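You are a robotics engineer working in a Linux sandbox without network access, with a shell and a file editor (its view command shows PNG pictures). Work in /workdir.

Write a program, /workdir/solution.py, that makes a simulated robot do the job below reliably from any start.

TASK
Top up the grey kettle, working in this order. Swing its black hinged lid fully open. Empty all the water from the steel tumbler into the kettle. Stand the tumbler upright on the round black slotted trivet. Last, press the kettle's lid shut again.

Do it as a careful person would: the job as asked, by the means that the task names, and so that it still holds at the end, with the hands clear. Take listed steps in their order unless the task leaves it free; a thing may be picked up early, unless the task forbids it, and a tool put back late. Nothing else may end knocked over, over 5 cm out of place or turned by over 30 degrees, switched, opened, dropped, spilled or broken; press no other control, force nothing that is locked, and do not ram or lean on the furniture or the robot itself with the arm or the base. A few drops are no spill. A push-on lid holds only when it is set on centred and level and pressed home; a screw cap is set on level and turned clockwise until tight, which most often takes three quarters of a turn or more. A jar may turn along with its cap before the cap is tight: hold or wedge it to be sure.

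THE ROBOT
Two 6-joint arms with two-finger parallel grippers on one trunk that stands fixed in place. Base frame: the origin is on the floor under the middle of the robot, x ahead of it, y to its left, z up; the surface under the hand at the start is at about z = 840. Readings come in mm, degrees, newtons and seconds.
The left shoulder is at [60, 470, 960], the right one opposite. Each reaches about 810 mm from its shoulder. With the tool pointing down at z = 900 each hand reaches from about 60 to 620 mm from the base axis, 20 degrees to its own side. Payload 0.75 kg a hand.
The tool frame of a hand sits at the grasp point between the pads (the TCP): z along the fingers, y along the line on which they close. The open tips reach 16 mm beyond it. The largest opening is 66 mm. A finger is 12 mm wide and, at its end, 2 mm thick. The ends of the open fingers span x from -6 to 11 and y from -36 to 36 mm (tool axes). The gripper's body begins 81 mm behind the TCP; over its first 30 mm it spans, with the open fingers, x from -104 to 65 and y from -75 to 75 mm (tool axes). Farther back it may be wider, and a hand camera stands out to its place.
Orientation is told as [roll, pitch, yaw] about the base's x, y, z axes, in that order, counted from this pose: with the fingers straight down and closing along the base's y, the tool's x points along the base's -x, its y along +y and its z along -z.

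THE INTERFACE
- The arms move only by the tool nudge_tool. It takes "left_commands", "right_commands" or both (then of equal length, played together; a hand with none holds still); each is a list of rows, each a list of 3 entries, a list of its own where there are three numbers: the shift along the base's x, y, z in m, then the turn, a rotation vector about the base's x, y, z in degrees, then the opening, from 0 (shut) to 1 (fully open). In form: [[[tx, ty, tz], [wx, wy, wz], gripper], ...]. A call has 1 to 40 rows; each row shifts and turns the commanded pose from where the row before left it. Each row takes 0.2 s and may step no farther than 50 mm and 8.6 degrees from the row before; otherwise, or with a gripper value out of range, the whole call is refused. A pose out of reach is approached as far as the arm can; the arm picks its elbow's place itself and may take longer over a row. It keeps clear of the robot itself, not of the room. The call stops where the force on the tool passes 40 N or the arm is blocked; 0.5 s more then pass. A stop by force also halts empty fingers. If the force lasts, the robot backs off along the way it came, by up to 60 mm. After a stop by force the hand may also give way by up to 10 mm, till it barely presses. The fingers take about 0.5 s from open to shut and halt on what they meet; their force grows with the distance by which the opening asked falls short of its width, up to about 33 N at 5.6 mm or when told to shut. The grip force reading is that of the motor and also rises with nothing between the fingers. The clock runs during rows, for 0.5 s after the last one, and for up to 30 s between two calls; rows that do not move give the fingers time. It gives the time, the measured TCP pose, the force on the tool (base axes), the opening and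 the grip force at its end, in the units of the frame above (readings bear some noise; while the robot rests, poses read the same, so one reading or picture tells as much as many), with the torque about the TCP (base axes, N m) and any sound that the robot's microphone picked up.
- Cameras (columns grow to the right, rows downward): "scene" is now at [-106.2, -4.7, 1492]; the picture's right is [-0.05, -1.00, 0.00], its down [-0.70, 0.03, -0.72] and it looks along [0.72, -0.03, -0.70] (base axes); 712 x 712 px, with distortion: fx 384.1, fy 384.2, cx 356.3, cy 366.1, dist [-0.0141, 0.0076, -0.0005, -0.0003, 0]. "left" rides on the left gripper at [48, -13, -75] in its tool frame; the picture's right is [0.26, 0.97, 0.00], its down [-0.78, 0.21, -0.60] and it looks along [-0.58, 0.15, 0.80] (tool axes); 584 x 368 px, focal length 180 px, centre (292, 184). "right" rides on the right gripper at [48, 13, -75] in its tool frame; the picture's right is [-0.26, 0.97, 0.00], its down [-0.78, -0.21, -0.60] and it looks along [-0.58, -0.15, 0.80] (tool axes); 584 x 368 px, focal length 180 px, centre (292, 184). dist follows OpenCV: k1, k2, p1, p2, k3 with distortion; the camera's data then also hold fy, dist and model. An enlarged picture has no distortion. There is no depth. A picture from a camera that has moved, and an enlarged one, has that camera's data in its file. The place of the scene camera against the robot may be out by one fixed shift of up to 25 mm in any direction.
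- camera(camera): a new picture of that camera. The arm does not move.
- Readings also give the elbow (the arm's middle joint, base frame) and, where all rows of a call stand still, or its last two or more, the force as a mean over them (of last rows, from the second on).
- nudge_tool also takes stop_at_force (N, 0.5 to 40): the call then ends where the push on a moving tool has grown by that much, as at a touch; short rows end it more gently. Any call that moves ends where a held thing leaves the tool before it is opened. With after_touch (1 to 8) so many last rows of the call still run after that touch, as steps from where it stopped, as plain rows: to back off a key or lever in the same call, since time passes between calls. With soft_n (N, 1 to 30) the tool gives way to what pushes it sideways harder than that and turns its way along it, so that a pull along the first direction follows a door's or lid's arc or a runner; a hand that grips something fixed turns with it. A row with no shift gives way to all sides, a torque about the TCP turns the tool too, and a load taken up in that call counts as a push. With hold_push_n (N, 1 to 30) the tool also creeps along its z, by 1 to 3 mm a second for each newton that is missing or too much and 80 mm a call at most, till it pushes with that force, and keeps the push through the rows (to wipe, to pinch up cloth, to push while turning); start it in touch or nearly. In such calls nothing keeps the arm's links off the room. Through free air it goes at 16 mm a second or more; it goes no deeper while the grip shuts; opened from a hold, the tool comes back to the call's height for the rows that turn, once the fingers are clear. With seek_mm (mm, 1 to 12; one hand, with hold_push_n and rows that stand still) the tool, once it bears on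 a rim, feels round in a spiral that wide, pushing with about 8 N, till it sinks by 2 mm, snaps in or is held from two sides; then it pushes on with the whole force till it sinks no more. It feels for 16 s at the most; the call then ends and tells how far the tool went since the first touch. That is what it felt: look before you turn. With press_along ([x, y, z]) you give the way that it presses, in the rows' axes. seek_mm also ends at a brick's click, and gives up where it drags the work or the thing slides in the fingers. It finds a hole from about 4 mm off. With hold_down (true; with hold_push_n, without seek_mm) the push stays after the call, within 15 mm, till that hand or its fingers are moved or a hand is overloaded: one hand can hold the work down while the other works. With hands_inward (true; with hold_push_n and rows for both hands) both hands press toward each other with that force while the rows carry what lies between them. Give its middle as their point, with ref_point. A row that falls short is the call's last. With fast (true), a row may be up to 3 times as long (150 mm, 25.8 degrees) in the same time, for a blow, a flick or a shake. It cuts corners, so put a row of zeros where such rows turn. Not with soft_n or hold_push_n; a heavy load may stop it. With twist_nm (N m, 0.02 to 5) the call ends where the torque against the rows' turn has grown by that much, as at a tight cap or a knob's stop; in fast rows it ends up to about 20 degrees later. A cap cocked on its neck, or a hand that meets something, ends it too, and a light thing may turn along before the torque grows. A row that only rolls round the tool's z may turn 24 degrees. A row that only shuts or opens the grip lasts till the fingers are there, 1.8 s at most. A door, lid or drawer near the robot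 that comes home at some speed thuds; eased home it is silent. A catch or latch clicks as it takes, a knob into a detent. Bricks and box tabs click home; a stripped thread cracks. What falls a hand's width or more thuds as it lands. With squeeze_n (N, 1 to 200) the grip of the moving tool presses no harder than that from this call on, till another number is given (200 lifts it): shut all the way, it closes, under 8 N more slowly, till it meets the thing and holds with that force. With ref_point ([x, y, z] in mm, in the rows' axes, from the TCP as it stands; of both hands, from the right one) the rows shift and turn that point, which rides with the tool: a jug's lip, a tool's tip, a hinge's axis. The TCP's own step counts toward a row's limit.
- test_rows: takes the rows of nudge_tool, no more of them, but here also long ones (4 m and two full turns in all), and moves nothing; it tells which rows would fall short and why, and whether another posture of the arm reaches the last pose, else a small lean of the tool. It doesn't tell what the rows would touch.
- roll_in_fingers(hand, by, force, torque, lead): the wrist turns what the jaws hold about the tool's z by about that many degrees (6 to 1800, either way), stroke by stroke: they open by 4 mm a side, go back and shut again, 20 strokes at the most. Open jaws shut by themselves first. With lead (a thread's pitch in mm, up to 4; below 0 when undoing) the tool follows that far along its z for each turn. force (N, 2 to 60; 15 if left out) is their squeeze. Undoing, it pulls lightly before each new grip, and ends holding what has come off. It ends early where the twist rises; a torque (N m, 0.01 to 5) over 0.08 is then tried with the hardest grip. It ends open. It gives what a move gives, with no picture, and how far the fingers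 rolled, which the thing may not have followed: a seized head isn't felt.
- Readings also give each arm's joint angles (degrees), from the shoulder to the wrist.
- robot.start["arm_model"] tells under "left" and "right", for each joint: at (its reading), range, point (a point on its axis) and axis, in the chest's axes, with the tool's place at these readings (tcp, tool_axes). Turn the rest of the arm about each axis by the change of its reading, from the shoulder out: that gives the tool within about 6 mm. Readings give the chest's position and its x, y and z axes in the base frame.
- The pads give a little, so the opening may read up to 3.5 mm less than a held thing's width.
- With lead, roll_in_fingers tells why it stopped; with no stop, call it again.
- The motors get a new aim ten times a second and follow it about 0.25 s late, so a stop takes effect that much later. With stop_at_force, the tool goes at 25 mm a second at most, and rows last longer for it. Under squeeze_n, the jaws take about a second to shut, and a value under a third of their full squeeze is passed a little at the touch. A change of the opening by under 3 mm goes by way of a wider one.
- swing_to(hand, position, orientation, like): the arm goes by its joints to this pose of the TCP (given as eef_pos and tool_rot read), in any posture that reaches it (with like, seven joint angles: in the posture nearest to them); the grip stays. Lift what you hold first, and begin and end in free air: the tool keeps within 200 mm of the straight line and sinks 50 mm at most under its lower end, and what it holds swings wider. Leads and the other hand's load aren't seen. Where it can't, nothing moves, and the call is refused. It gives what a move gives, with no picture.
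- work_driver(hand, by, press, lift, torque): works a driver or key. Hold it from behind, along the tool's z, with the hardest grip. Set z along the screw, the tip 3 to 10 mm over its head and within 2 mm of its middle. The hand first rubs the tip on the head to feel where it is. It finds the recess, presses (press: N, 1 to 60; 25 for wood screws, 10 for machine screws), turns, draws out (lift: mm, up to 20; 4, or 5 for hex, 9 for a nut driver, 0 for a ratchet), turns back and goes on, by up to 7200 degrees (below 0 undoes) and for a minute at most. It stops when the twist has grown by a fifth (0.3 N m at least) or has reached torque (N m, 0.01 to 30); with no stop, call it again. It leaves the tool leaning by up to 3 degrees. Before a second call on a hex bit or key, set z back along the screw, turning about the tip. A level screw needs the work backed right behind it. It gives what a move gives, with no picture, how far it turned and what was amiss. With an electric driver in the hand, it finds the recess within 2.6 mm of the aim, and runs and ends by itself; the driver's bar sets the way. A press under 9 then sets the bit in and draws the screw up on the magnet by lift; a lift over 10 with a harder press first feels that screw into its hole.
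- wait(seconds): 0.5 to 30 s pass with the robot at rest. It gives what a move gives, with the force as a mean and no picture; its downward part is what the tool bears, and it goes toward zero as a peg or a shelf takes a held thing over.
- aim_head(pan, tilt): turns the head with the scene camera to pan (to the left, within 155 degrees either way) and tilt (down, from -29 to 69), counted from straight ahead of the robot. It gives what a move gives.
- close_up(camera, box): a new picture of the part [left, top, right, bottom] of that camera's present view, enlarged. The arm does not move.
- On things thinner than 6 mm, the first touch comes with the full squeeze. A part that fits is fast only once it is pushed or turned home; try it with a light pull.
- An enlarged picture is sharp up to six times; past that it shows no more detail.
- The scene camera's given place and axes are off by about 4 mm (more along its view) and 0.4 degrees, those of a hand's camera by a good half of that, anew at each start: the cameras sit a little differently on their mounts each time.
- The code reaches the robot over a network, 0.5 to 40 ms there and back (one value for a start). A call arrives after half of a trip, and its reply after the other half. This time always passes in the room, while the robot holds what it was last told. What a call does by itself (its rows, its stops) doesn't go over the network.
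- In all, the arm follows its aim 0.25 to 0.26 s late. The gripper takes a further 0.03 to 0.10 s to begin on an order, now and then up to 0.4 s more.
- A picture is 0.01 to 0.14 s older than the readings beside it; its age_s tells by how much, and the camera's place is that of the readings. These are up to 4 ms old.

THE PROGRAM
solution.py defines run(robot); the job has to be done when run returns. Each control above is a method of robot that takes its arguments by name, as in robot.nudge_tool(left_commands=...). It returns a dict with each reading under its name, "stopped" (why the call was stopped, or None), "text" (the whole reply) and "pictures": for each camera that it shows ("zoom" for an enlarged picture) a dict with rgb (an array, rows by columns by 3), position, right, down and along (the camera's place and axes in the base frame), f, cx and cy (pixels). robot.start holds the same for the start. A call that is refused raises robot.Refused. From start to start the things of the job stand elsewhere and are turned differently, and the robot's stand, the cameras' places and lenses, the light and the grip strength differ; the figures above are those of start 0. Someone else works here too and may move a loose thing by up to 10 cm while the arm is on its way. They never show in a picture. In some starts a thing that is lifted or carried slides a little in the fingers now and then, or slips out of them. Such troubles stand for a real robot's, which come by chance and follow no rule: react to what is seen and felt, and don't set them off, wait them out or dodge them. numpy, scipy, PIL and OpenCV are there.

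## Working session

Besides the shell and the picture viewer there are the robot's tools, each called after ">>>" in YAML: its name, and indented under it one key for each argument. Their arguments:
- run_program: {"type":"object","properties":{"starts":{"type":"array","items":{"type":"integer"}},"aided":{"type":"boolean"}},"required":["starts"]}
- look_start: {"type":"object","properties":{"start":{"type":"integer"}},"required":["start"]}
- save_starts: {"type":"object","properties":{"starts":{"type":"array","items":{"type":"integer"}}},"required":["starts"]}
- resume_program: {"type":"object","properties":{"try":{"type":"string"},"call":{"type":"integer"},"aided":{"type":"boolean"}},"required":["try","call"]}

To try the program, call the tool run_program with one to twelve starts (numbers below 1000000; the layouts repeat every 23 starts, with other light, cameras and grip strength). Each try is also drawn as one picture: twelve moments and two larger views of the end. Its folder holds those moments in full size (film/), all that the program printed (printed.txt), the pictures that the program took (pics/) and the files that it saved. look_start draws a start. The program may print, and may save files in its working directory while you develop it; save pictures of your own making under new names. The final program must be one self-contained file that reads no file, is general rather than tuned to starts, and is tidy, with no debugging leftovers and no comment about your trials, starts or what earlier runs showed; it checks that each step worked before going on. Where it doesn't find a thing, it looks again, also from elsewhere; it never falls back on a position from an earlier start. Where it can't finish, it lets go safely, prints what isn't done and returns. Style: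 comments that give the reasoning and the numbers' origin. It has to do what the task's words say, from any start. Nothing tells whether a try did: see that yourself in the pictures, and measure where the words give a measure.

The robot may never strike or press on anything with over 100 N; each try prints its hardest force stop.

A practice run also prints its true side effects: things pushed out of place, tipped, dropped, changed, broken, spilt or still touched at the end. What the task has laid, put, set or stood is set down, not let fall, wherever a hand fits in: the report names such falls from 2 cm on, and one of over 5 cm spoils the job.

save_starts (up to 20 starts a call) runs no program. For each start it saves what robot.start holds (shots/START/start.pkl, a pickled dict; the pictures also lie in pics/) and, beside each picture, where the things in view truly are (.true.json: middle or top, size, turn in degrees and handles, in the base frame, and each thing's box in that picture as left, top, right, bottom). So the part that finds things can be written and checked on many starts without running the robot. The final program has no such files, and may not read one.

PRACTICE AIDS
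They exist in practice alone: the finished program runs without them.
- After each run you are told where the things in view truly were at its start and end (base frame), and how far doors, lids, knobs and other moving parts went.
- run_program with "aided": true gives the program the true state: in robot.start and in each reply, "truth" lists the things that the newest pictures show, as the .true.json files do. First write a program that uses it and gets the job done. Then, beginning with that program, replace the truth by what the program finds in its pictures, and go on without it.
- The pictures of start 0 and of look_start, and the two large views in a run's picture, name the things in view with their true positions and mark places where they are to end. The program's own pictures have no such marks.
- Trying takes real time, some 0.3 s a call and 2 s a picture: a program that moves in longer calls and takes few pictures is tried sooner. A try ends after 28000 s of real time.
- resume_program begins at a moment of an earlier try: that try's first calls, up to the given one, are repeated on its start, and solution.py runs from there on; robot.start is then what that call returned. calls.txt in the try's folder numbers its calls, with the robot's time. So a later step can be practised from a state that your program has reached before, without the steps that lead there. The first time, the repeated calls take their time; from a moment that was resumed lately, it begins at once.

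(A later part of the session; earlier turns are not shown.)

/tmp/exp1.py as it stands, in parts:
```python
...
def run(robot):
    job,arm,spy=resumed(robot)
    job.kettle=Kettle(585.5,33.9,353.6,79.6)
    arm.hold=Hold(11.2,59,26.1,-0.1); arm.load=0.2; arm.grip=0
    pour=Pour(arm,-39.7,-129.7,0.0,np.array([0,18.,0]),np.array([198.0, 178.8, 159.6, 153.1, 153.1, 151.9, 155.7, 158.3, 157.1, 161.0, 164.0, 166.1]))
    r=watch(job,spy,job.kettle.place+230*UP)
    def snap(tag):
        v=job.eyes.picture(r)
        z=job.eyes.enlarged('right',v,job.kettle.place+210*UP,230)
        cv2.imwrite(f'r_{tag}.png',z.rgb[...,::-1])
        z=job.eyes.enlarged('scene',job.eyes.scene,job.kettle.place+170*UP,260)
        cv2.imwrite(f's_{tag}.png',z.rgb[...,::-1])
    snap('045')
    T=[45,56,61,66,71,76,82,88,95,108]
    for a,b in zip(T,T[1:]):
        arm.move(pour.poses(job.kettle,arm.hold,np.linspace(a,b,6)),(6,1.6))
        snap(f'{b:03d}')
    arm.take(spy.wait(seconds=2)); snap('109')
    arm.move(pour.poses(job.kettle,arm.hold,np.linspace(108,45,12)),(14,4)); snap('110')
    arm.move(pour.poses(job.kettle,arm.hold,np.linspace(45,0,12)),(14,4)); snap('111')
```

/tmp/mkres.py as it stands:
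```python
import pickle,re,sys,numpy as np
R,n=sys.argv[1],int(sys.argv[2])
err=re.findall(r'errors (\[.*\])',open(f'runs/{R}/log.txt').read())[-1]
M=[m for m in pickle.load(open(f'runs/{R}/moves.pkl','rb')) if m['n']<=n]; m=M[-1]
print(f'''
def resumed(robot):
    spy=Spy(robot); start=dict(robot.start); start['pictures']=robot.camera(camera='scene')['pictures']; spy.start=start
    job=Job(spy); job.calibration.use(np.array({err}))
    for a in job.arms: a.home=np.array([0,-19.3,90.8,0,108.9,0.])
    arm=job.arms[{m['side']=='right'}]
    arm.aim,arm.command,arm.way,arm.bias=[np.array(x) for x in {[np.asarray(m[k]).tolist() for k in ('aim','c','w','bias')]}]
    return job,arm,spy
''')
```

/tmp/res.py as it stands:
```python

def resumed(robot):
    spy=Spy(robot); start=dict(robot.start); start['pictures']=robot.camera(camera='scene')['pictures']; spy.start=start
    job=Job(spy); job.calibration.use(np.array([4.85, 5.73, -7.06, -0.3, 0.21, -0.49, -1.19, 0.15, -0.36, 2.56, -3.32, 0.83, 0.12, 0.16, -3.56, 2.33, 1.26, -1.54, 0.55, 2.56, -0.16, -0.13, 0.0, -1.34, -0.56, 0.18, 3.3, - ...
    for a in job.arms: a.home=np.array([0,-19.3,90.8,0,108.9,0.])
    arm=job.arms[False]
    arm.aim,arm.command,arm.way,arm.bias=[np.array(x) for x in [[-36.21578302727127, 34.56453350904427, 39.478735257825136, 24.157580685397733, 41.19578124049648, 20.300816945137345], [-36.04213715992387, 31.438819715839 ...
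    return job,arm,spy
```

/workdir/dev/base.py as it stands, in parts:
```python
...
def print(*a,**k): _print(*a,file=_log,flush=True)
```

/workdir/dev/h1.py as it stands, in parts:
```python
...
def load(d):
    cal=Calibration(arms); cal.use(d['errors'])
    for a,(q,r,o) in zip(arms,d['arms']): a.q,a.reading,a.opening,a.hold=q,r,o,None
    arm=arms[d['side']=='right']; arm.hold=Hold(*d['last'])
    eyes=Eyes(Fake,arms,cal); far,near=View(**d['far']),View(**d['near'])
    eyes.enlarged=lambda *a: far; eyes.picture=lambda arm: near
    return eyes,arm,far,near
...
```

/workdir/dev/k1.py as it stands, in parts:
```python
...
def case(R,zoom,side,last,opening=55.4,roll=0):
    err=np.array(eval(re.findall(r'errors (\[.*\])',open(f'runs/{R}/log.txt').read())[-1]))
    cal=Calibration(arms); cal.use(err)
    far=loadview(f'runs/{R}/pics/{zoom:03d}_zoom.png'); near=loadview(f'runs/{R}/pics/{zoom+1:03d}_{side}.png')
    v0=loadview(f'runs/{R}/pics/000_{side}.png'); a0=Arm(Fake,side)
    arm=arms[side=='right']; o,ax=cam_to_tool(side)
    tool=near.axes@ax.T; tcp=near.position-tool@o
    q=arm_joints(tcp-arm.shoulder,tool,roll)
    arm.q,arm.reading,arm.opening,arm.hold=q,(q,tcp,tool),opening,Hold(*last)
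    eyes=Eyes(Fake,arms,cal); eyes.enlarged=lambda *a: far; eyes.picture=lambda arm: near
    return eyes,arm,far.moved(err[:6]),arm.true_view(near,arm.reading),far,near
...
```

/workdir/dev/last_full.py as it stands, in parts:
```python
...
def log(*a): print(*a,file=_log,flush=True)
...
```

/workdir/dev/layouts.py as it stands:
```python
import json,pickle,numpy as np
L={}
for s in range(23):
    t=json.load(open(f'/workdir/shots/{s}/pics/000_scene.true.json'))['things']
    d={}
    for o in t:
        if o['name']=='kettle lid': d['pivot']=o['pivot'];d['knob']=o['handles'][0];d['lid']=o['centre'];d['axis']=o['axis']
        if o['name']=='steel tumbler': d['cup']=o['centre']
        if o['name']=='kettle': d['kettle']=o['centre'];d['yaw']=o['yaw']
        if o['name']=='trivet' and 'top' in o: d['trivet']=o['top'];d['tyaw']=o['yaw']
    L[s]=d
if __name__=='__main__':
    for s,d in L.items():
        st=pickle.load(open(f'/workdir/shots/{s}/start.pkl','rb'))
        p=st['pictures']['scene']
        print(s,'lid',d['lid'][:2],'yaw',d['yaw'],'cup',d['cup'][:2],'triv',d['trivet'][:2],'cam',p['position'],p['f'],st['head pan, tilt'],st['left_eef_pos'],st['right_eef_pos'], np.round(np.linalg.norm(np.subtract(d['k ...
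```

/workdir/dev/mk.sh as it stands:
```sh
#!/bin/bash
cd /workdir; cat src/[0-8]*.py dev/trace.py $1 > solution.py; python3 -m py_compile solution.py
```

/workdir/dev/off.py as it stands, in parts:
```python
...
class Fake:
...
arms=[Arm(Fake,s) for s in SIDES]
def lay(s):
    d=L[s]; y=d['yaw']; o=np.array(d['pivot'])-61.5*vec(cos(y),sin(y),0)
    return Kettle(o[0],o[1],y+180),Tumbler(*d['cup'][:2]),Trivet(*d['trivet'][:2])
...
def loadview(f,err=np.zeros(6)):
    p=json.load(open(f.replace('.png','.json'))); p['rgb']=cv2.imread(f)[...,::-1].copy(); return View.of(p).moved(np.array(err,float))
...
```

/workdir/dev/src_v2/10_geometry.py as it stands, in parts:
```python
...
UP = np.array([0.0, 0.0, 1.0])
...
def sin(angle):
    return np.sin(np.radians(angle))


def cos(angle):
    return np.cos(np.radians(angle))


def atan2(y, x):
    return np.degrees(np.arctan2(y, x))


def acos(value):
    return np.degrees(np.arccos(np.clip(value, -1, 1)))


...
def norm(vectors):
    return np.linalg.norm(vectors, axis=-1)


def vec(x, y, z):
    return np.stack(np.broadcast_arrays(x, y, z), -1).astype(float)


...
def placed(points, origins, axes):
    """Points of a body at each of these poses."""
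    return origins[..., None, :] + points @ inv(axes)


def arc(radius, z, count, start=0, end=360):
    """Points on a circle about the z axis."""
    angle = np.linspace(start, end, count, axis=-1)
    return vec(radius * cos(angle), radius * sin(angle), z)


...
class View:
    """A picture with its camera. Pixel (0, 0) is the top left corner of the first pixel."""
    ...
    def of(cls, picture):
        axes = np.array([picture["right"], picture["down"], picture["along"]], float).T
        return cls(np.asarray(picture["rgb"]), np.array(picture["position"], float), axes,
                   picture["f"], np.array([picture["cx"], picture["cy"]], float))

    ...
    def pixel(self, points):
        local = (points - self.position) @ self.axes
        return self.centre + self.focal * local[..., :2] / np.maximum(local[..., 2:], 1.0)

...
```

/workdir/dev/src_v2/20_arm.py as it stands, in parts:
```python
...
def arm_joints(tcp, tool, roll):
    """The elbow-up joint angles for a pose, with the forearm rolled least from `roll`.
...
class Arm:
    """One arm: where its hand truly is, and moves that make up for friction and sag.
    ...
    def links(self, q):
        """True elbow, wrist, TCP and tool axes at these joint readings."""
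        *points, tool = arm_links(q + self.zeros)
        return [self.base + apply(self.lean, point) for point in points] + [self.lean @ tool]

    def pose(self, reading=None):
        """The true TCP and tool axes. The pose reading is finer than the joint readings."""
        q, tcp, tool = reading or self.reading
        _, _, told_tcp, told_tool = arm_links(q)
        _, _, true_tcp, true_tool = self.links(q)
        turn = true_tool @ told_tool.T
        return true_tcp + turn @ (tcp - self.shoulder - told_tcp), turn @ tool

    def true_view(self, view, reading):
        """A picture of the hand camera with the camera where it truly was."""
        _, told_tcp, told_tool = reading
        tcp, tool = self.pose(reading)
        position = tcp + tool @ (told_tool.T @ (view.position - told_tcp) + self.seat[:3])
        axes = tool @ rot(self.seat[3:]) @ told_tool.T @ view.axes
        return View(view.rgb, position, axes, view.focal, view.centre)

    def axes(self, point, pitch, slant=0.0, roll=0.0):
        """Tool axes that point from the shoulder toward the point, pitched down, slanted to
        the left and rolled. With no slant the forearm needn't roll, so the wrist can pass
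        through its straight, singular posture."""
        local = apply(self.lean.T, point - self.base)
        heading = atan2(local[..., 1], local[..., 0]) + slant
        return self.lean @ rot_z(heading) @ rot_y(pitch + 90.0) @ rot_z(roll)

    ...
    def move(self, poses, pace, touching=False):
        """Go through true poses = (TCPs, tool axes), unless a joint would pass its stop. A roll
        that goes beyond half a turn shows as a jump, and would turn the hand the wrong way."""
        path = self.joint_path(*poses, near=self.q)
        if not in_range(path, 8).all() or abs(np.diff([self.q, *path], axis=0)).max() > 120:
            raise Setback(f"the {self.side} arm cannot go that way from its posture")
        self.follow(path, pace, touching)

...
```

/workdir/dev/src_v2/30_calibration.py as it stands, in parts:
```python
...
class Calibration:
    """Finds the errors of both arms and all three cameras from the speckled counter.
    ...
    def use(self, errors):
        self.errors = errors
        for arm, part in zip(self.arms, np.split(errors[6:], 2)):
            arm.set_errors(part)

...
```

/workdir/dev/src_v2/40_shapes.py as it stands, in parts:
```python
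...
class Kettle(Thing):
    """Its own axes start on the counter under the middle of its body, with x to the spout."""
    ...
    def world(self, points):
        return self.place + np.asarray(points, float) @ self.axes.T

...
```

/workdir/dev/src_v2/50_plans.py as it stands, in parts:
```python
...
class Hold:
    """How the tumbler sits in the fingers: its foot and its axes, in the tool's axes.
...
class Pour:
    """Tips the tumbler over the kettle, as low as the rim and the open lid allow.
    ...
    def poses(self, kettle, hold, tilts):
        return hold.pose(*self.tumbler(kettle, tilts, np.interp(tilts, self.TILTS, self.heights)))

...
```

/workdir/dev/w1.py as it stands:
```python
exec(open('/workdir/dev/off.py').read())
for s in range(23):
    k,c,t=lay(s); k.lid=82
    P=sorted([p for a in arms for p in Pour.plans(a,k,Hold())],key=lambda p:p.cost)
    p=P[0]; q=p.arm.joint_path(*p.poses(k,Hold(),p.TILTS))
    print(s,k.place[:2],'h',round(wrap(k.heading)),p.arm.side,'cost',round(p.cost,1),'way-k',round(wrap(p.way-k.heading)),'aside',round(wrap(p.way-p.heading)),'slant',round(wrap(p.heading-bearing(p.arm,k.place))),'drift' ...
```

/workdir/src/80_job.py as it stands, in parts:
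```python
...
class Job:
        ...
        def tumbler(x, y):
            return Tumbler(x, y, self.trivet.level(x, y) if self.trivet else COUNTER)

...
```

View /tmp/r.png

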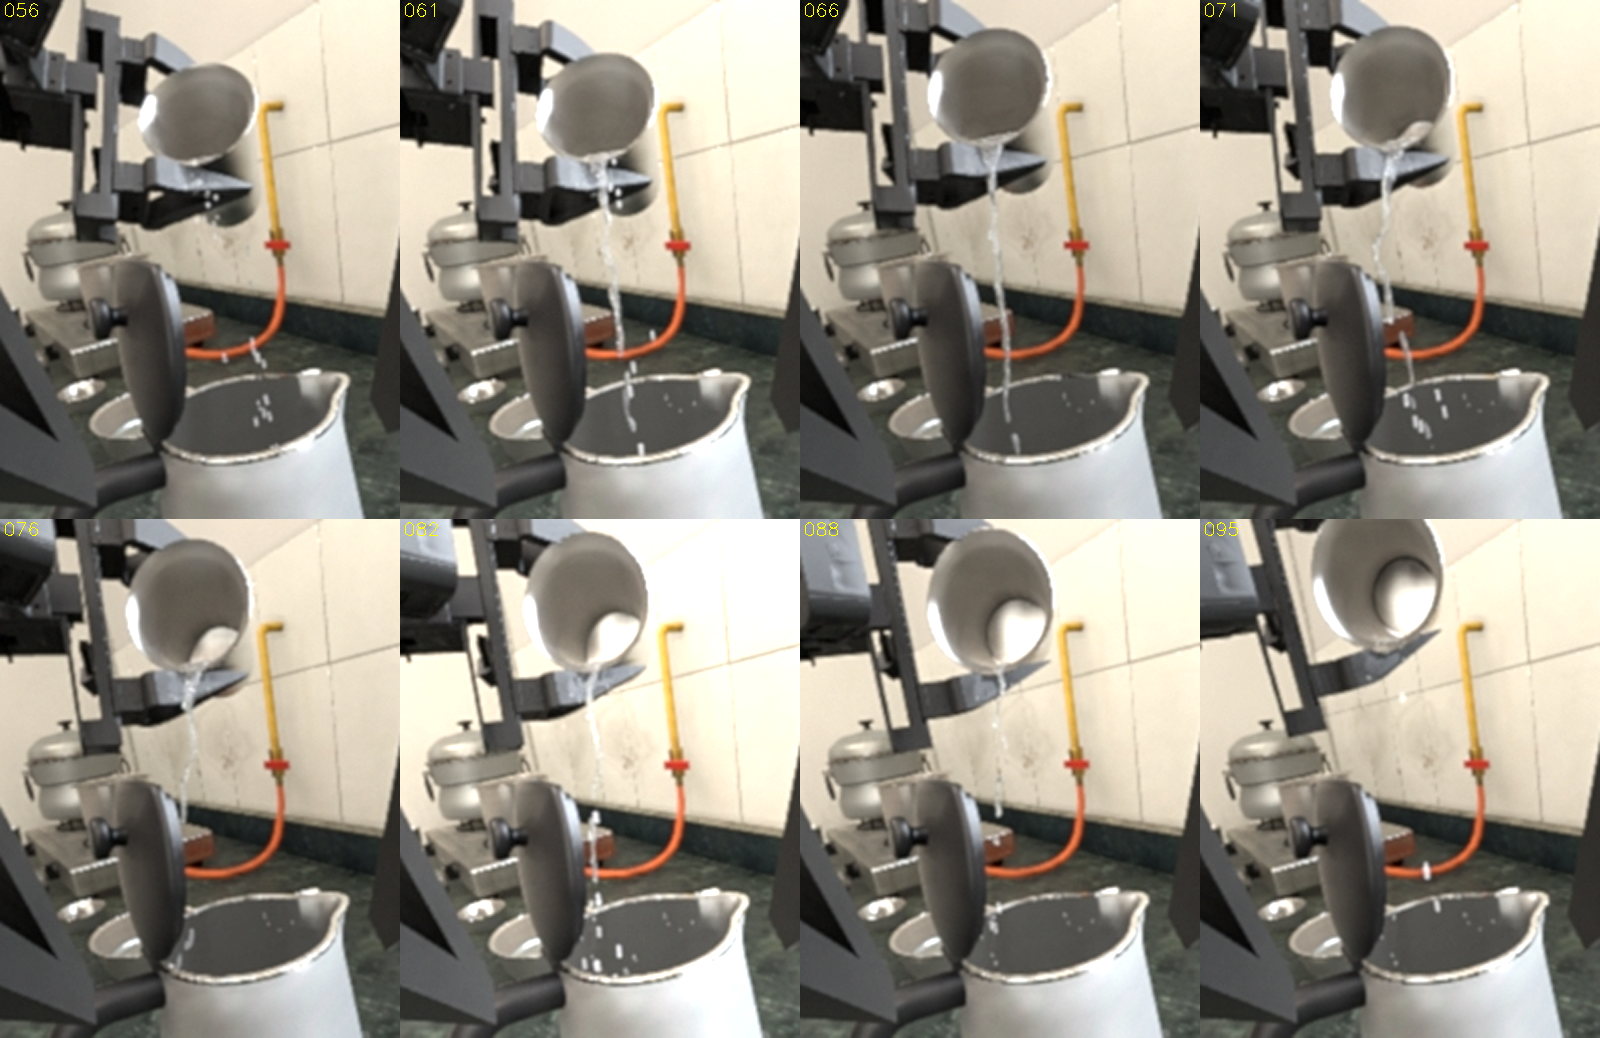

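```bash
cd /workdir; cat > dev/x1.py <<'EOF'
exec(open('/workdir/dev/off.py').read())
import re
err=np.array([4.85, 5.73, -7.06, -0.3, 0.21, -0.49, -1.19, 0.15, -0.36, 2.56, -3.32, 0.83, 0.12, 0.16, -3.56, 2.33, 1.26, -1.54, 0.55, 2.56, -0.16, -0.13, 0.0, -1.34, -0.56, 0.18, 3.3, -0.28, 2.2, -0.09, 0.46, 2.78, -3.24, 1.9, 2.5, -0.25, -4.99, -0.24, -0.16, 0.07])
c=Calibration(arms); c.use(err); arm=arms[0]
k=Kettle(585.5,33.9,353.6,79.6); kt=lay(18)[0]; print(kt.place,kt.heading)
hold=Hold(11.2,59,26.1,-0.1)
def lip(tcp,tool):
    t=hold.tumbler(tcp,tool); z=t.axes[:,2]; d=-UP+z*z[2]; d/=norm(d)
    return t.place+95*z+38*d, acos(z[2]), atan2(z[1],z[0])
for m in pickle.load(open('runs/053_start2318/moves.pkl','rb')):
    if m['side']!='left': continue
    a,tilt,w=lip(*arm.pose(m['reading'])); b,t2,w2=lip(*arm.links(m['aim'])[2:])
    print(round(tilt),round(w-k.heading+360),'read',(a-k.place)@k.axes,'plan',(b-k.place)@k.axes,round(t2),'q',m['q'],'dq',m['q']-m['aim'])
EOF
python3 dev/x1.py; python3 dev/w1.py
```

```text
[577.2  34.6 840. ] 354.0
56 -123 read [  8.5  30.9 348.7] plan [  8.1  30.4 350.7] 56 q [-37.4  33.8  42.   34.   38.6  21.2] dq [ 0.1 -0.2  0.6 -0.3 -0.4 -0. ]
61 -123 read [  8.7  29.7 350.2] plan [  8.2  30.5 352.9] 61 q [-38.2  34.1  41.5  38.8  38.6  22. ] dq [-0.1  0.1  0.1  0.2  0.1 -0.1]
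66 -123 read [  6.7  31.3 358.7] plan [  8.2  30.5 354.6] 66 q [-38.7  33.6  41.6  43.4  37.9  22.6] dq [-0.  -0.3 -0.1  0.4  0.1 -0.1]
71 -123 read [  9.5  32.3 357. ] plan [  8.3  30.6 356. ] 71 q [-38.9  33.9  41.8  46.7  37.   23.8] dq [ 0.3  0.1 -0.5 -1.  -0.   0.7]
76 -124 read [  6.8  28.5 354.9] plan [  8.3  30.6 355.8] 76 q [-39.9  33.2  44.3  54.3  35.5  21.4] dq [-0.2 -0.3  0.8  1.2 -0.5 -1.2]
82 -123 read [  7.6  30.9 355.5] plan [  8.3  30.6 355.5] 82 q [-40.2  33.   45.2  59.2  34.9  21.9] dq [ 0.  -0.2  0.2 -0.6  0.1  0.2]
88 -123 read [ 10.4  30.  354. ] plan [  8.3  30.7 358.1] 88 q [-40.7  33.6  45.3  65.7  34.3  21.9] dq [ 0.   0.6 -0.3 -0.1  0.3  0.3]
95 -123 read [  6.3  30.9 366.6] plan [  8.4  30.8 360.7] 95 q [-41.3  32.5  46.5  73.8  32.9  21. ] dq [-0.1 -0.4 -0.2  0.5 -0.1 -0. ]
108 -124 read [  9.   29.1 361.7] plan [  8.5  30.9 364.1] 108 q [-42.   32.7  49.1  88.1  31.4  18.7] dq [-0.1  0.2 -0.2 -0.5  0.   0.4]
45 -123 read [  8.7  28.9 346.1] plan [  8.2  30.4 351.1] 45 q [-36.3  34.5  40.7  24.5  40.5  19.9] dq [-0.1  0.   0.8  0.3 -0.4 -0.3]
1 -139 read [-36.9  64.2 397.6] plan [-11.9  50.8 396. ] 0 q [-29.9  24.1  50.5 -13.7  45.5  12. ] dq [-0.  -0.3  0.1  0.5 -0.   0.4]
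0 [444.6  20.3] h -81 right cost 1.6 way-k -162 aside 75 slant -10 drift 25.0 aim [6. 0.] fall [58. 49. 62. 75. 81. 83. 78.] elbow 74 next [('r', np.float64(1.8)), ('r', np.float64(2.0)), ('l', np.float64(3.3))]
1 [496.2  77.9] h 153 left cost 0.6 way-k -130 aside 75 slant -10 drift 0.0 aim [6. 0.] fall [58. 47. 39. 33. 45. 60. 74.] elbow 75 next [('l', np.float64(1.0)), ('l', np.float64(1.3)), ('r', np.float64(3.3))]
2 [412.2  59.1] h -153 right cost 1.2 way-k 139 aside -90 slant 20 drift 0.0 aim [6. 0.] fall [ 68.  62.  68.  82.  90. 105. 111.] elbow 67 next [('r', np.float64(1.3)), ('l', np.float64(1.6)), ('l', np.float64(1.7))]
3 [520.7  37.4] h -80 right cost 1.9 way-k -117 aside 105 slant 10 drift 0.0 aim [6. 0.] fall [86. 85. 84. 78. 82. 82. 87.] elbow 56 next [('r', np.float64(2.1)), ('r', np.float64(2.9)), ('l', np.float64(4.3))]
4 [464.4  49.1] h -98 right cost 1.3 way-k -145 aside 75 slant -10 drift 25.0 aim [6. 0.] fall [58. 47. 44. 58. 73. 87. 88.] elbow 62 next [('r', np.float64(1.5)), ('r', np.float64(1.8)), ('l', np.float64(2.2))]
5 [511.3  35.8] h -134 right cost 1.5 way-k 112 aside -90 slant 20 drift 0.0 aim [20.  0.] fall [60. 53. 52. 53. 53. 55. 51.] elbow 64 next [('r', np.float64(1.6)), ('l', np.float64(1.9)), ('r', np.float64(2.6))]
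6 [466.7 106.4] h 125 left cost 0.8 way-k 128 aside -75 slant 10 drift 0.0 aim [6. 0.] fall [58. 48. 39. 45. 59. 74. 88.] elbow 85 next [('l', np.float64(1.0)), ('l', np.float64(1.4)), ('r', np.float64(5.2))]
7 [548.1  36.7] h 104 left cost 1.1 way-k 149 aside -75 slant 10 drift -25.0 aim [6. 0.] fall [58. 47. 39. 45. 59. 74. 88.] elbow 65 next [('l', np.float64(1.6)), ('l', np.float64(1.7)), ('r', np.float64(5.2))]
8 [597.7 120.3] h -31 left cost 6.4 way-k -87 aside -75 slant -10 drift 0.0 aim [ 0. 18.] fall [153. 146. 140. 138. 136. 134. 132.] elbow 49 next [('l', np.float64(6.5)), ('l', np.float64(6.5))]
9 [498.7 145.6] h -94 left cost 2.3 way-k 158 aside 60 slant 40 drift 25.0 aim [6. 0.] fall [ 60.  64.  73.  83.  91. 100. 112.] elbow 72 next [('l', np.float64(2.3)), ('l', np.float64(3.1))]
10 [554.3  97. ] h -155 left cost 1.7 way-k -172 aside 90 slant -20 drift 0.0 aim [6. 0.] fall [ 68.  76.  86.  97. 108. 120. 132.] elbow 69 next [('l', np.float64(2.2)), ('l', np.float64(2.8))]
11 [520.6 222.9] h 165 left cost 0.9 way-k -123 aside 90 slant -20 drift 0.0 aim [6. 0.] fall [69. 61. 58. 56. 64. 78. 93.] elbow 102 next [('l', np.float64(1.4)), ('l', np.float64(1.5))]
12 [542.1 101.5] h -89 left cost 2.4 way-k 132 aside 60 slant 20 drift 25.0 aim [6. 0.] fall [ 82.  68.  74.  81.  91. 100. 107.] elbow 60 next [('l', np.float64(2.5)), ('l', np.float64(3.6)), ('r', np.float64(7.6))]
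13 [630.9 180. ] h -143 left cost 1.7 way-k -174 aside 90 slant -20 drift 0.0 aim [6. 0.] fall [ 68.  76.  86.  97. 108. 120. 132.] elbow 61 next [('l', np.float64(2.5)), ('l', np.float64(2.7))]
14 [618.5 206.4] h -57 left cost 4.4 way-k 112 aside 60 slant 20 drift 25.0 aim [  0. -18.] fall [112. 107.  94.  93.  92. 100. 106.] elbow 53 next [('l', np.float64(5.0)), ('l', np.float64(5.4))]
15 [446.6  55.7] h -95 right cost 1.1 way-k -146 aside 75 slant -10 drift 25.0 aim [6. 0.] fall [58. 47. 39. 45. 59. 74. 88.] elbow 66 next [('r', np.float64(1.4)), ('r', np.float64(1.8)), ('l', np.float64(2.4))]
16 [395.7  34.6] h -79 right cost 1.1 way-k -160 aside 75 slant -10 drift 25.0 aim [6. 0.] fall [58. 48. 39. 51. 59. 71. 75.] elbow 82 next [('r', np.float64(1.9)), ('r', np.float64(1.9)), ('l', np.float64(3.3))]
17 [354.   84.6] h -146 right cost 1.1 way-k 138 aside -90 slant 20 drift 0.0 aim [6. 0.] fall [ 68.  62.  58.  73.  87.  99. 111.] elbow 70 next [('r', np.float64(1.3)), ('r', np.float64(1.7)), ('l', np.float64(1.8))]
18 [577.2  34.6] h -6 left cost 7.5 way-k -109 aside -75 slant 0 drift -25.0 aim [ 0. 18.] fall [137. 131. 129. 123. 114. 110. 120.] elbow 40 next [('l', np.float64(8.3)), ('l', np.float64(8.7))]
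19 [434.1  77.3] h 118 left cost 0.8 way-k 131 aside -75 slant 10 drift 0.0 aim [6. 0.] fall [58. 47. 39. 33. 45. 60. 74.] elbow 87 next [('l', np.float64(1.1)), ('l', np.float64(1.4)), ('r', np.float64(2.8))]
20 [442.8  88.4] h -148 right cost 1.3 way-k 134 aside -90 slant 20 drift 0.0 aim [6. 0.] fall [69. 62. 58. 56. 56. 68. 79.] elbow 55 next [('r', np.float64(1.6)), ('l', np.float64(1.6)), ('r', np.float64(1.6))]
21 [505.4  49. ] h 157 left cost 0.6 way-k -135 aside 75 slant -10 drift 0.0 aim [6. 0.] fall [58. 47. 39. 34. 48. 62. 75.] elbow 66 next [('l', np.float64(1.3)), ('l', np.float64(1.4)), ('r', np.float64(2.3))]
22 [530.2  89. ] h -160 left cost 1.1 way-k -124 aside 75 slant 40 drift 0.0 aim [6. 0.] fall [59. 48. 39. 45. 59. 74. 88.] elbow 64 next [('l', np.float64(1.7)), ('l', np.float64(2.6)), ('r', np.float64(3.5))]
```

```bash
cd /workdir; cat >> dev/x1.py <<'EOF'
R='runs/053_start2318'
S=Fake.start; r=arms[1]
v0=View.of(S['pictures']['right']); _,t0,T0=Arm(Fake,'right').reading
cpos=T0.T@(v0.position-t0); cax=T0.T@v0.axes
wides=sorted(glob.glob(R+'/pics/*_right.png'))
M=[m for m in pickle.load(open(R+'/moves.pkl','rb')) if m['side']=='left']
ims=[]
for w,m in list(zip(wides[1:],M))[:8]:
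    n=int(w.split('/')[-1][:3]); wv=loadview(w); T=wv.axes@cax.T; t=wv.position-T@cpos
    q=arm_joints(t-r.shoulder,T,18.)
    row=[]
    for f,kind in ((f'{R}/pics/{n+1}_zoom.png','r'),(f'{R}/pics/{n+2}_zoom.png','s')):
        v=r.true_view(loadview(f),(q,t,T)) if kind=='r' else loadview(f,err[:6])
        s=4 if kind=='r' else 2
        im=cv2.resize(cv2.convertScaleAbs(v.rgb[...,::-1],alpha=1.2),None,fx=s,fy=s,interpolation=cv2.INTER_CUBIC)
        def dots(P,col,rad=1):
            for p in v.pixel(P):
                if np.isfinite(p).all(): cv2.circle(im,(int(p[0]*s),int(p[1]*s)),rad,col,-1)
        dots(k.world(arc(58.5,198,73)),(0,255,0))
        tb=hold.tumbler(*arm.pose(m['reading'])); dots(placed(arc(38,95,48),tb.place,tb.axes),(0,255,0))
        a,tilt,way=lip(*arm.pose(m['reading']))
        h=np.linspace(0,a[2]-840-198,25)
        for co,col in((0,(255,0,0)),(2.4,(0,0,255)),(4.8,(0,255,255))): dots(a+vec(cos(way),sin(way),0)*co*np.sqrt(h)[:,None]-h[:,None]*UP,col)
        c=v.pixel(k.place+280*UP)*s
        x,y=int(c[0]),int(c[1]); crop=im[max(y-330,0):y+330,x-200:x+200]
        if kind=='r': crop=crop[::-1,::-1]
        crop=cv2.resize(crop,(400,int(crop.shape[0])));  pad=np.zeros((660,400,3),np.uint8); pad[:crop.shape[0]]=crop; row.append(pad)
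    ims.append(row)
cv2.imwrite('/tmp/r.png',np.vstack([np.hstack([ims[i][j] for i in (2,4,5,6)]) for j in (0,1)]))
EOF
python3 dev/x1.py >/dev/null
```

```text
(no output)
```

View /tmp/r.png

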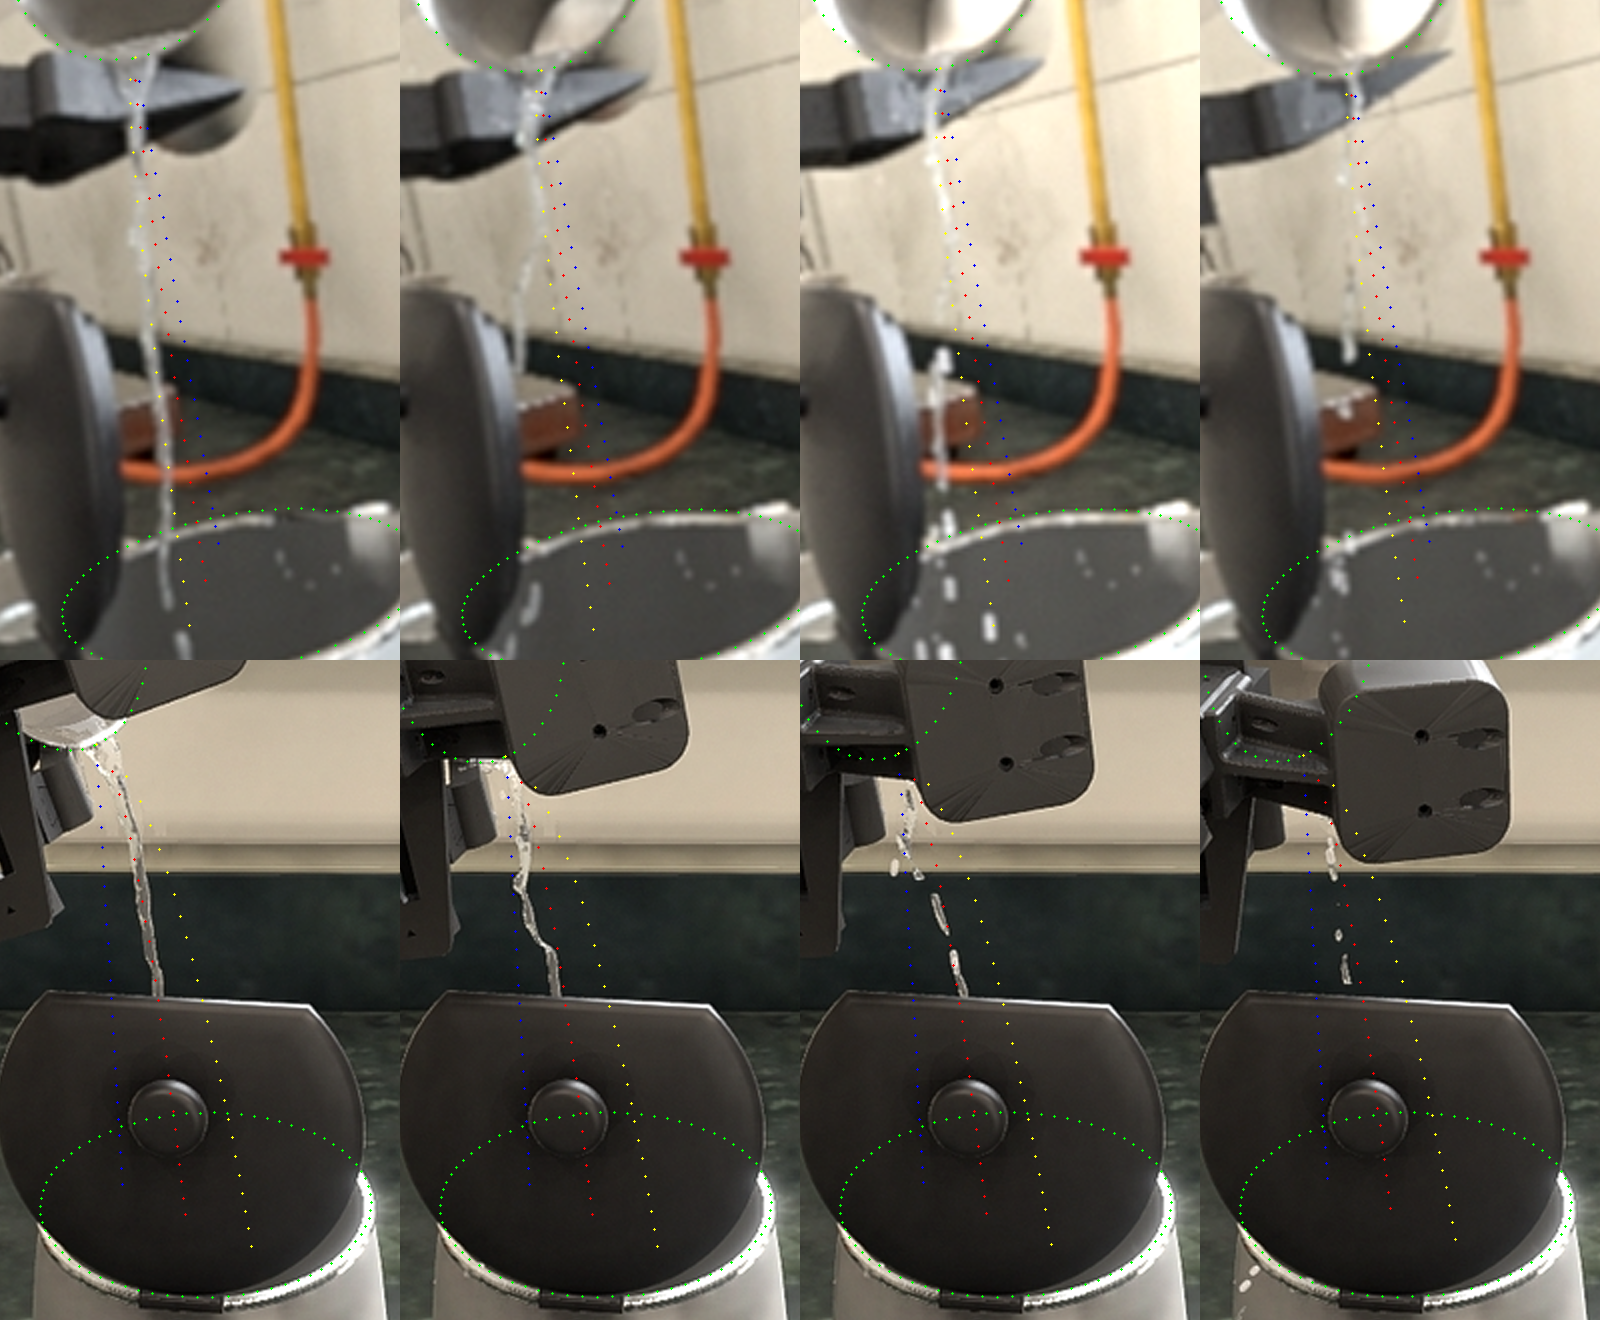

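```bash
cd /workdir; R=049_start500038; grep -n "Pour\|hold \|tip_out\|confirm" runs/$R/log.txt | head -14; grep -n wait runs/$R/calls.txt | tail -1; N=$(grep wait runs/$R/calls.txt | tail -1 | cut -d' ' -f1); grep -E "^($((N-6))|$((N-5))|$((N-4))|$((N-3))|$((N-2))|$((N-1))) " runs/$R/calls.txt; grep settle runs/$R/log.txt | head -8
```

```text
19:  confirm 117 left kettle [583.9  32.1 840.8] h353.6 lid0.6
31:  confirm 138  cup [292.9 -67.4 840. ]
35:  confirm 142 left cup [290.8 -68.6 841.9]
38:  hold 148 [ 7. 36. 28.  0.] open 55.8 tilt 0.8 
39:<  fetch Pour{'arm': 'left', 'heading': -29.6, 'way': -119.6, 'drift': 0.0, 'aim': [0.0, 18.0, 0.0], 'heights': [198.0, 178.8, 172.1, 163.8, 162.0, 166.3, 163.5, 159.7, 160.8, 161.0, 158.4, 148.8], 'cost': 13.2}
41:  confirm 149  kettle [585.4  33.3 840. ] h353.5 lid79.7
43:  hold 153 [ 7.7 35.6 28.  -0.8] open 55.8 tilt 0.3 
44:> tip_out Pour{'arm': 'left', 'heading': -29.6, 'way': -119.6, 'drift': 0.0, 'aim': [0.0, 18.0, 0.0], 'heights': [198.0, 178.8, 172.1, 163.8, 162.0, 166.3, 163.5, 159.7, 160.8, 161.0, 158.4, 148.8], 'cost': 13.2} call 153 t 204.4
46:  confirm 154  kettle [585.4  33.3 840. ] h353.5 lid79.7
48:  hold 157 [ 7.3 36.  28.  -0.4] open 55.8 tilt 44.7 
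50:  confirm 158  kettle [585.4  33.3 840. ] h353.5 lid79.7
53:  hold 164 [ 7.  36.3 28.4 -0.1] open 55.4 tilt 108.2 
58:  hold 170 [ 7.4 37.4 28.   0.2] open 55.4 tilt 0.2 
71:<! confirm raised Setback('the tumbler is not where it was') call 193
162:162 221.9 s wait
156 208.4 s close_up
157 208.5 s camera
158 208.8 s close_up
159 209.9 s nudge_tool
160 214.8 s nudge_tool
161 219.4 s nudge_tool
    settle left calls 1 e 61 left [-0.2 -0.5 -0.5] 0.2 z [-1.2 -0.5] 
    settle left calls 1 e 57 left [ 0.6 -0.   1. ] 0.3 z [0.7 1. ] 
    settle left calls 1 e 121 left [-0.6  0.3  0.4] 0.4 z [-0.2  0.4] 
    settle left calls 0 e 114 left [ 0.4 -0.4  1.4] 0.2 z [1.4] 
    settle left calls 0 e 42 left [-0.1 -1.4 -0.8] 0.4 z [-0.8] 
    settle left calls 0 e 117 left [-0.2  0.9 -0.9] 0.4 z [-0.9] 
    settle right calls 1 e 144 left [-0.  -0.9 -1.2] 0.2 z [ 2.7 -1.2] 
    settle right calls 1 e 138 left [-0.3  0.6  0. ] 0.6 z [3.4 0. ] 
```

```bash
cd /workdir; python3 /tmp/mkres.py 049_start500038 159 > /tmp/res.py
python3 - <<'EOF'
s=open('/tmp/exp1.py').read()
s=s.replace("Kettle(585.5,33.9,353.6,79.6)","Kettle(585.4,33.3,353.5,79.7)").replace("Hold(11.2,59,26.1,-0.1)","Hold(7.3,36,28,-0.4)")
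s=s.replace("Pour(arm,-39.7,-129.7,0.0,np.array([0,18.,0]),np.array([198.0, 178.8, 159.6, 153.1, 153.1, 151.9, 155.7, 158.3, 157.1, 161.0, 164.0, 166.1]))","Pour(arm,-29.6,-119.6,0.0,np.array([0,18.,0]),np.array([198.0, 178.8, 172.1, 163.8, 162.0, 166.3, 163.5, 159.7, 160.8, 161.0, 158.4, 148.8]))")
s=s[:s.index("    arm.move(pour.poses(job.kettle,arm.hold,np.linspace(108,45")]
open('/tmp/exp2.py','w').write(s)
EOF
cat /tmp/res.py /tmp/exp2.py > /tmp/extra.py; dev/mk.sh /tmp/extra.py; echo ok
```

```text
ok
```

>>> resume_program:
  try: "049_start500038"
  call: 159

```text
start 500038: the program ran to its end; ended at 235 s after 45 calls; force stops 0; side effects: tumbler tipped; tumbler is still touched; picture: runs/054_start500038/film.png
truly, at the start (base frame, mm): kettle lid middle [574.0, 35.0, 1039.0], turned to -0.0 degrees (shut 0.0, open 82.0); steel tumbler middle [287.0, -67.0, 888.0], turned -156.0 degrees; kettle middle [546.0, 38.0, 938.0], turned 174.0 degrees; trivet top [460.0, -180.0, 858.0], turned -90.0 degrees; water bowl middle [620.0, 400.0, 872.0], turned -90.0 degrees; trivet middle [460.0, -180.0, 849.0], turned -90.0 degrees; small steel bowl middle [580.0, 650.0, 858.0], turned -90.0 degrees
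truly, at the end (base frame, mm): kettle lid middle [524.0, 40.0, 1096.0], turned to 81.8 degrees (shut 0.0, open 82.0); steel tumbler middle [604.0, 94.0, 1237.0], turned 64.0 degrees; kettle middle [546.0, 38.0, 938.0], turned 174.0 degrees; trivet top [460.0, -180.0, 858.0], turned -90.0 degrees; trivet middle [460.0, -180.0, 849.0], turned -90.0 degrees; idli middle [639.0, -209.0, 858.0]; idli middle [708.0, -164.0, 858.0]; muslin cloth middle [694.0, -207.0, 854.0]; small idli plate middle [696.0, -221.0, 862.0], turned -90.0 degrees; idli middle [684.0, -278.0, 857.0]; kettle switch middle [532.0, 137.0, 862.0], turned to 0.0 degrees (shut 0.0, open 14.0); idli middle [754.0, -233.0, 857.0]
truly, parts that move: kettle lid turns from 0 (shut) to 82 (open) degrees: -0 at the start, -0 to 82 on the way, 81.8 at the end; kettle switch turns from 0 (shut) to 14 (open) degrees: -0 at the start, -0 to -0 on the way, 0 at the end; top drawer slides from 0 (shut) to 465 (open) mm: 0 at the start, 0 to 0 on the way, 0 at the end; gas cock turns from 0 (shut) to 90 (open) degrees: -0 at the start, -0 to -0 on the way, -0 at the end; second drawer slides from 0 (shut) to 465 (open) mm: 0 at the start, 0 to 0 on the way, 0 at the end
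```

```bash
cd /workdir; cp dev/final_v3.py solution.py; cat > dev/x2.py <<'EOF'
# stream against the model: x2.py RUN BASE "kettle" "hold" frames
exec(open('/workdir/dev/off.py').read())
import re
R='runs/'+sys.argv[1]
err=np.array(eval(re.findall(r'errors (\[.*\])',open(f'runs/{sys.argv[2]}/log.txt').read())[-1]))
c=Calibration(arms); c.use(err); arm=arms[0]
k=Kettle(*eval(sys.argv[3])); hold=Hold(*eval(sys.argv[4])); frames=eval(sys.argv[5])
def lip(tcp,tool):
    t=hold.tumbler(tcp,tool); z=t.axes[:,2]; d=-UP+z*z[2]; d/=norm(d)
    return t.place+95*z+38*d, acos(z[2]), atan2(z[1],z[0])
S=Fake.start; r=arms[1]
v0=View.of(S['pictures']['right']); _,t0,T0=Arm(Fake,'right').reading
cpos=T0.T@(v0.position-t0); cax=T0.T@v0.axes
wides=sorted(glob.glob(R+'/pics/*_right.png'))
M=[m for m in pickle.load(open(R+'/moves.pkl','rb')) if m['side']=='left']
ims=[]
for w,m in list(zip(wides[1:],M))[:9]:
    n=int(w.split('/')[-1][:3]); wv=loadview(w); T=wv.axes@cax.T; t=wv.position-T@cpos
    q=arm_joints(t-r.shoulder,T,18.)
    row=[]
    for f,kind in ((f'{R}/pics/{n+1}_zoom.png','r'),(f'{R}/pics/{n+2}_zoom.png','s')):
        v=r.true_view(loadview(f),(q,t,T)) if kind=='r' else loadview(f,err[:6])
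        s=2.4 if kind=='r' else 1.2
        im=cv2.resize(cv2.convertScaleAbs(v.rgb[...,::-1],alpha=1.2),None,fx=s,fy=s,interpolation=cv2.INTER_CUBIC)
        def dots(P,col,rad=1):
            for p in v.pixel(P):
                if np.isfinite(p).all(): cv2.circle(im,(int(p[0]*s),int(p[1]*s)),rad,col,-1)
        dots(k.world(arc(58.5,198,73)),(0,255,0))
        tb=hold.tumbler(*arm.pose(m['reading'])); dots(placed(arc(38,95,48),tb.place,tb.axes),(0,255,0))
        a,tilt,way=lip(*arm.pose(m['reading']))
        h=np.linspace(0,a[2]-840-198,15)
        for co,col in((0,(255,0,0)),(2.4,(0,0,255)),(4.8,(0,255,255))): dots(a+vec(cos(way),sin(way),0)*co*np.sqrt(h)[:,None]-h[:,None]*UP,col)
        c=v.pixel(k.place+280*UP)*s
        x,y=int(c[0]),int(c[1]); crop=im[max(y-220,0):y+220,x-115:x+115]
        if kind=='r': crop=crop[::-1,::-1]
        pad=np.zeros((440,230,3),np.uint8); pad[:crop.shape[0],:crop.shape[1]]=crop; cv2.putText(pad,str(round(tilt)),(3,16),0,.6,(0,255,255),1); row.append(pad)
    ims.append(row)
cv2.imwrite('/tmp/r.png',np.vstack([np.hstack([ims[i][j] for i in frames]) for j in (0,1)]))
EOF
python3 dev/x2.py 054_start500038 049_start500038 "585.4,33.3,353.5,79.7" "7.3,36,28,-0.4" "range(1,8)"
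```

```text
(no output)
```

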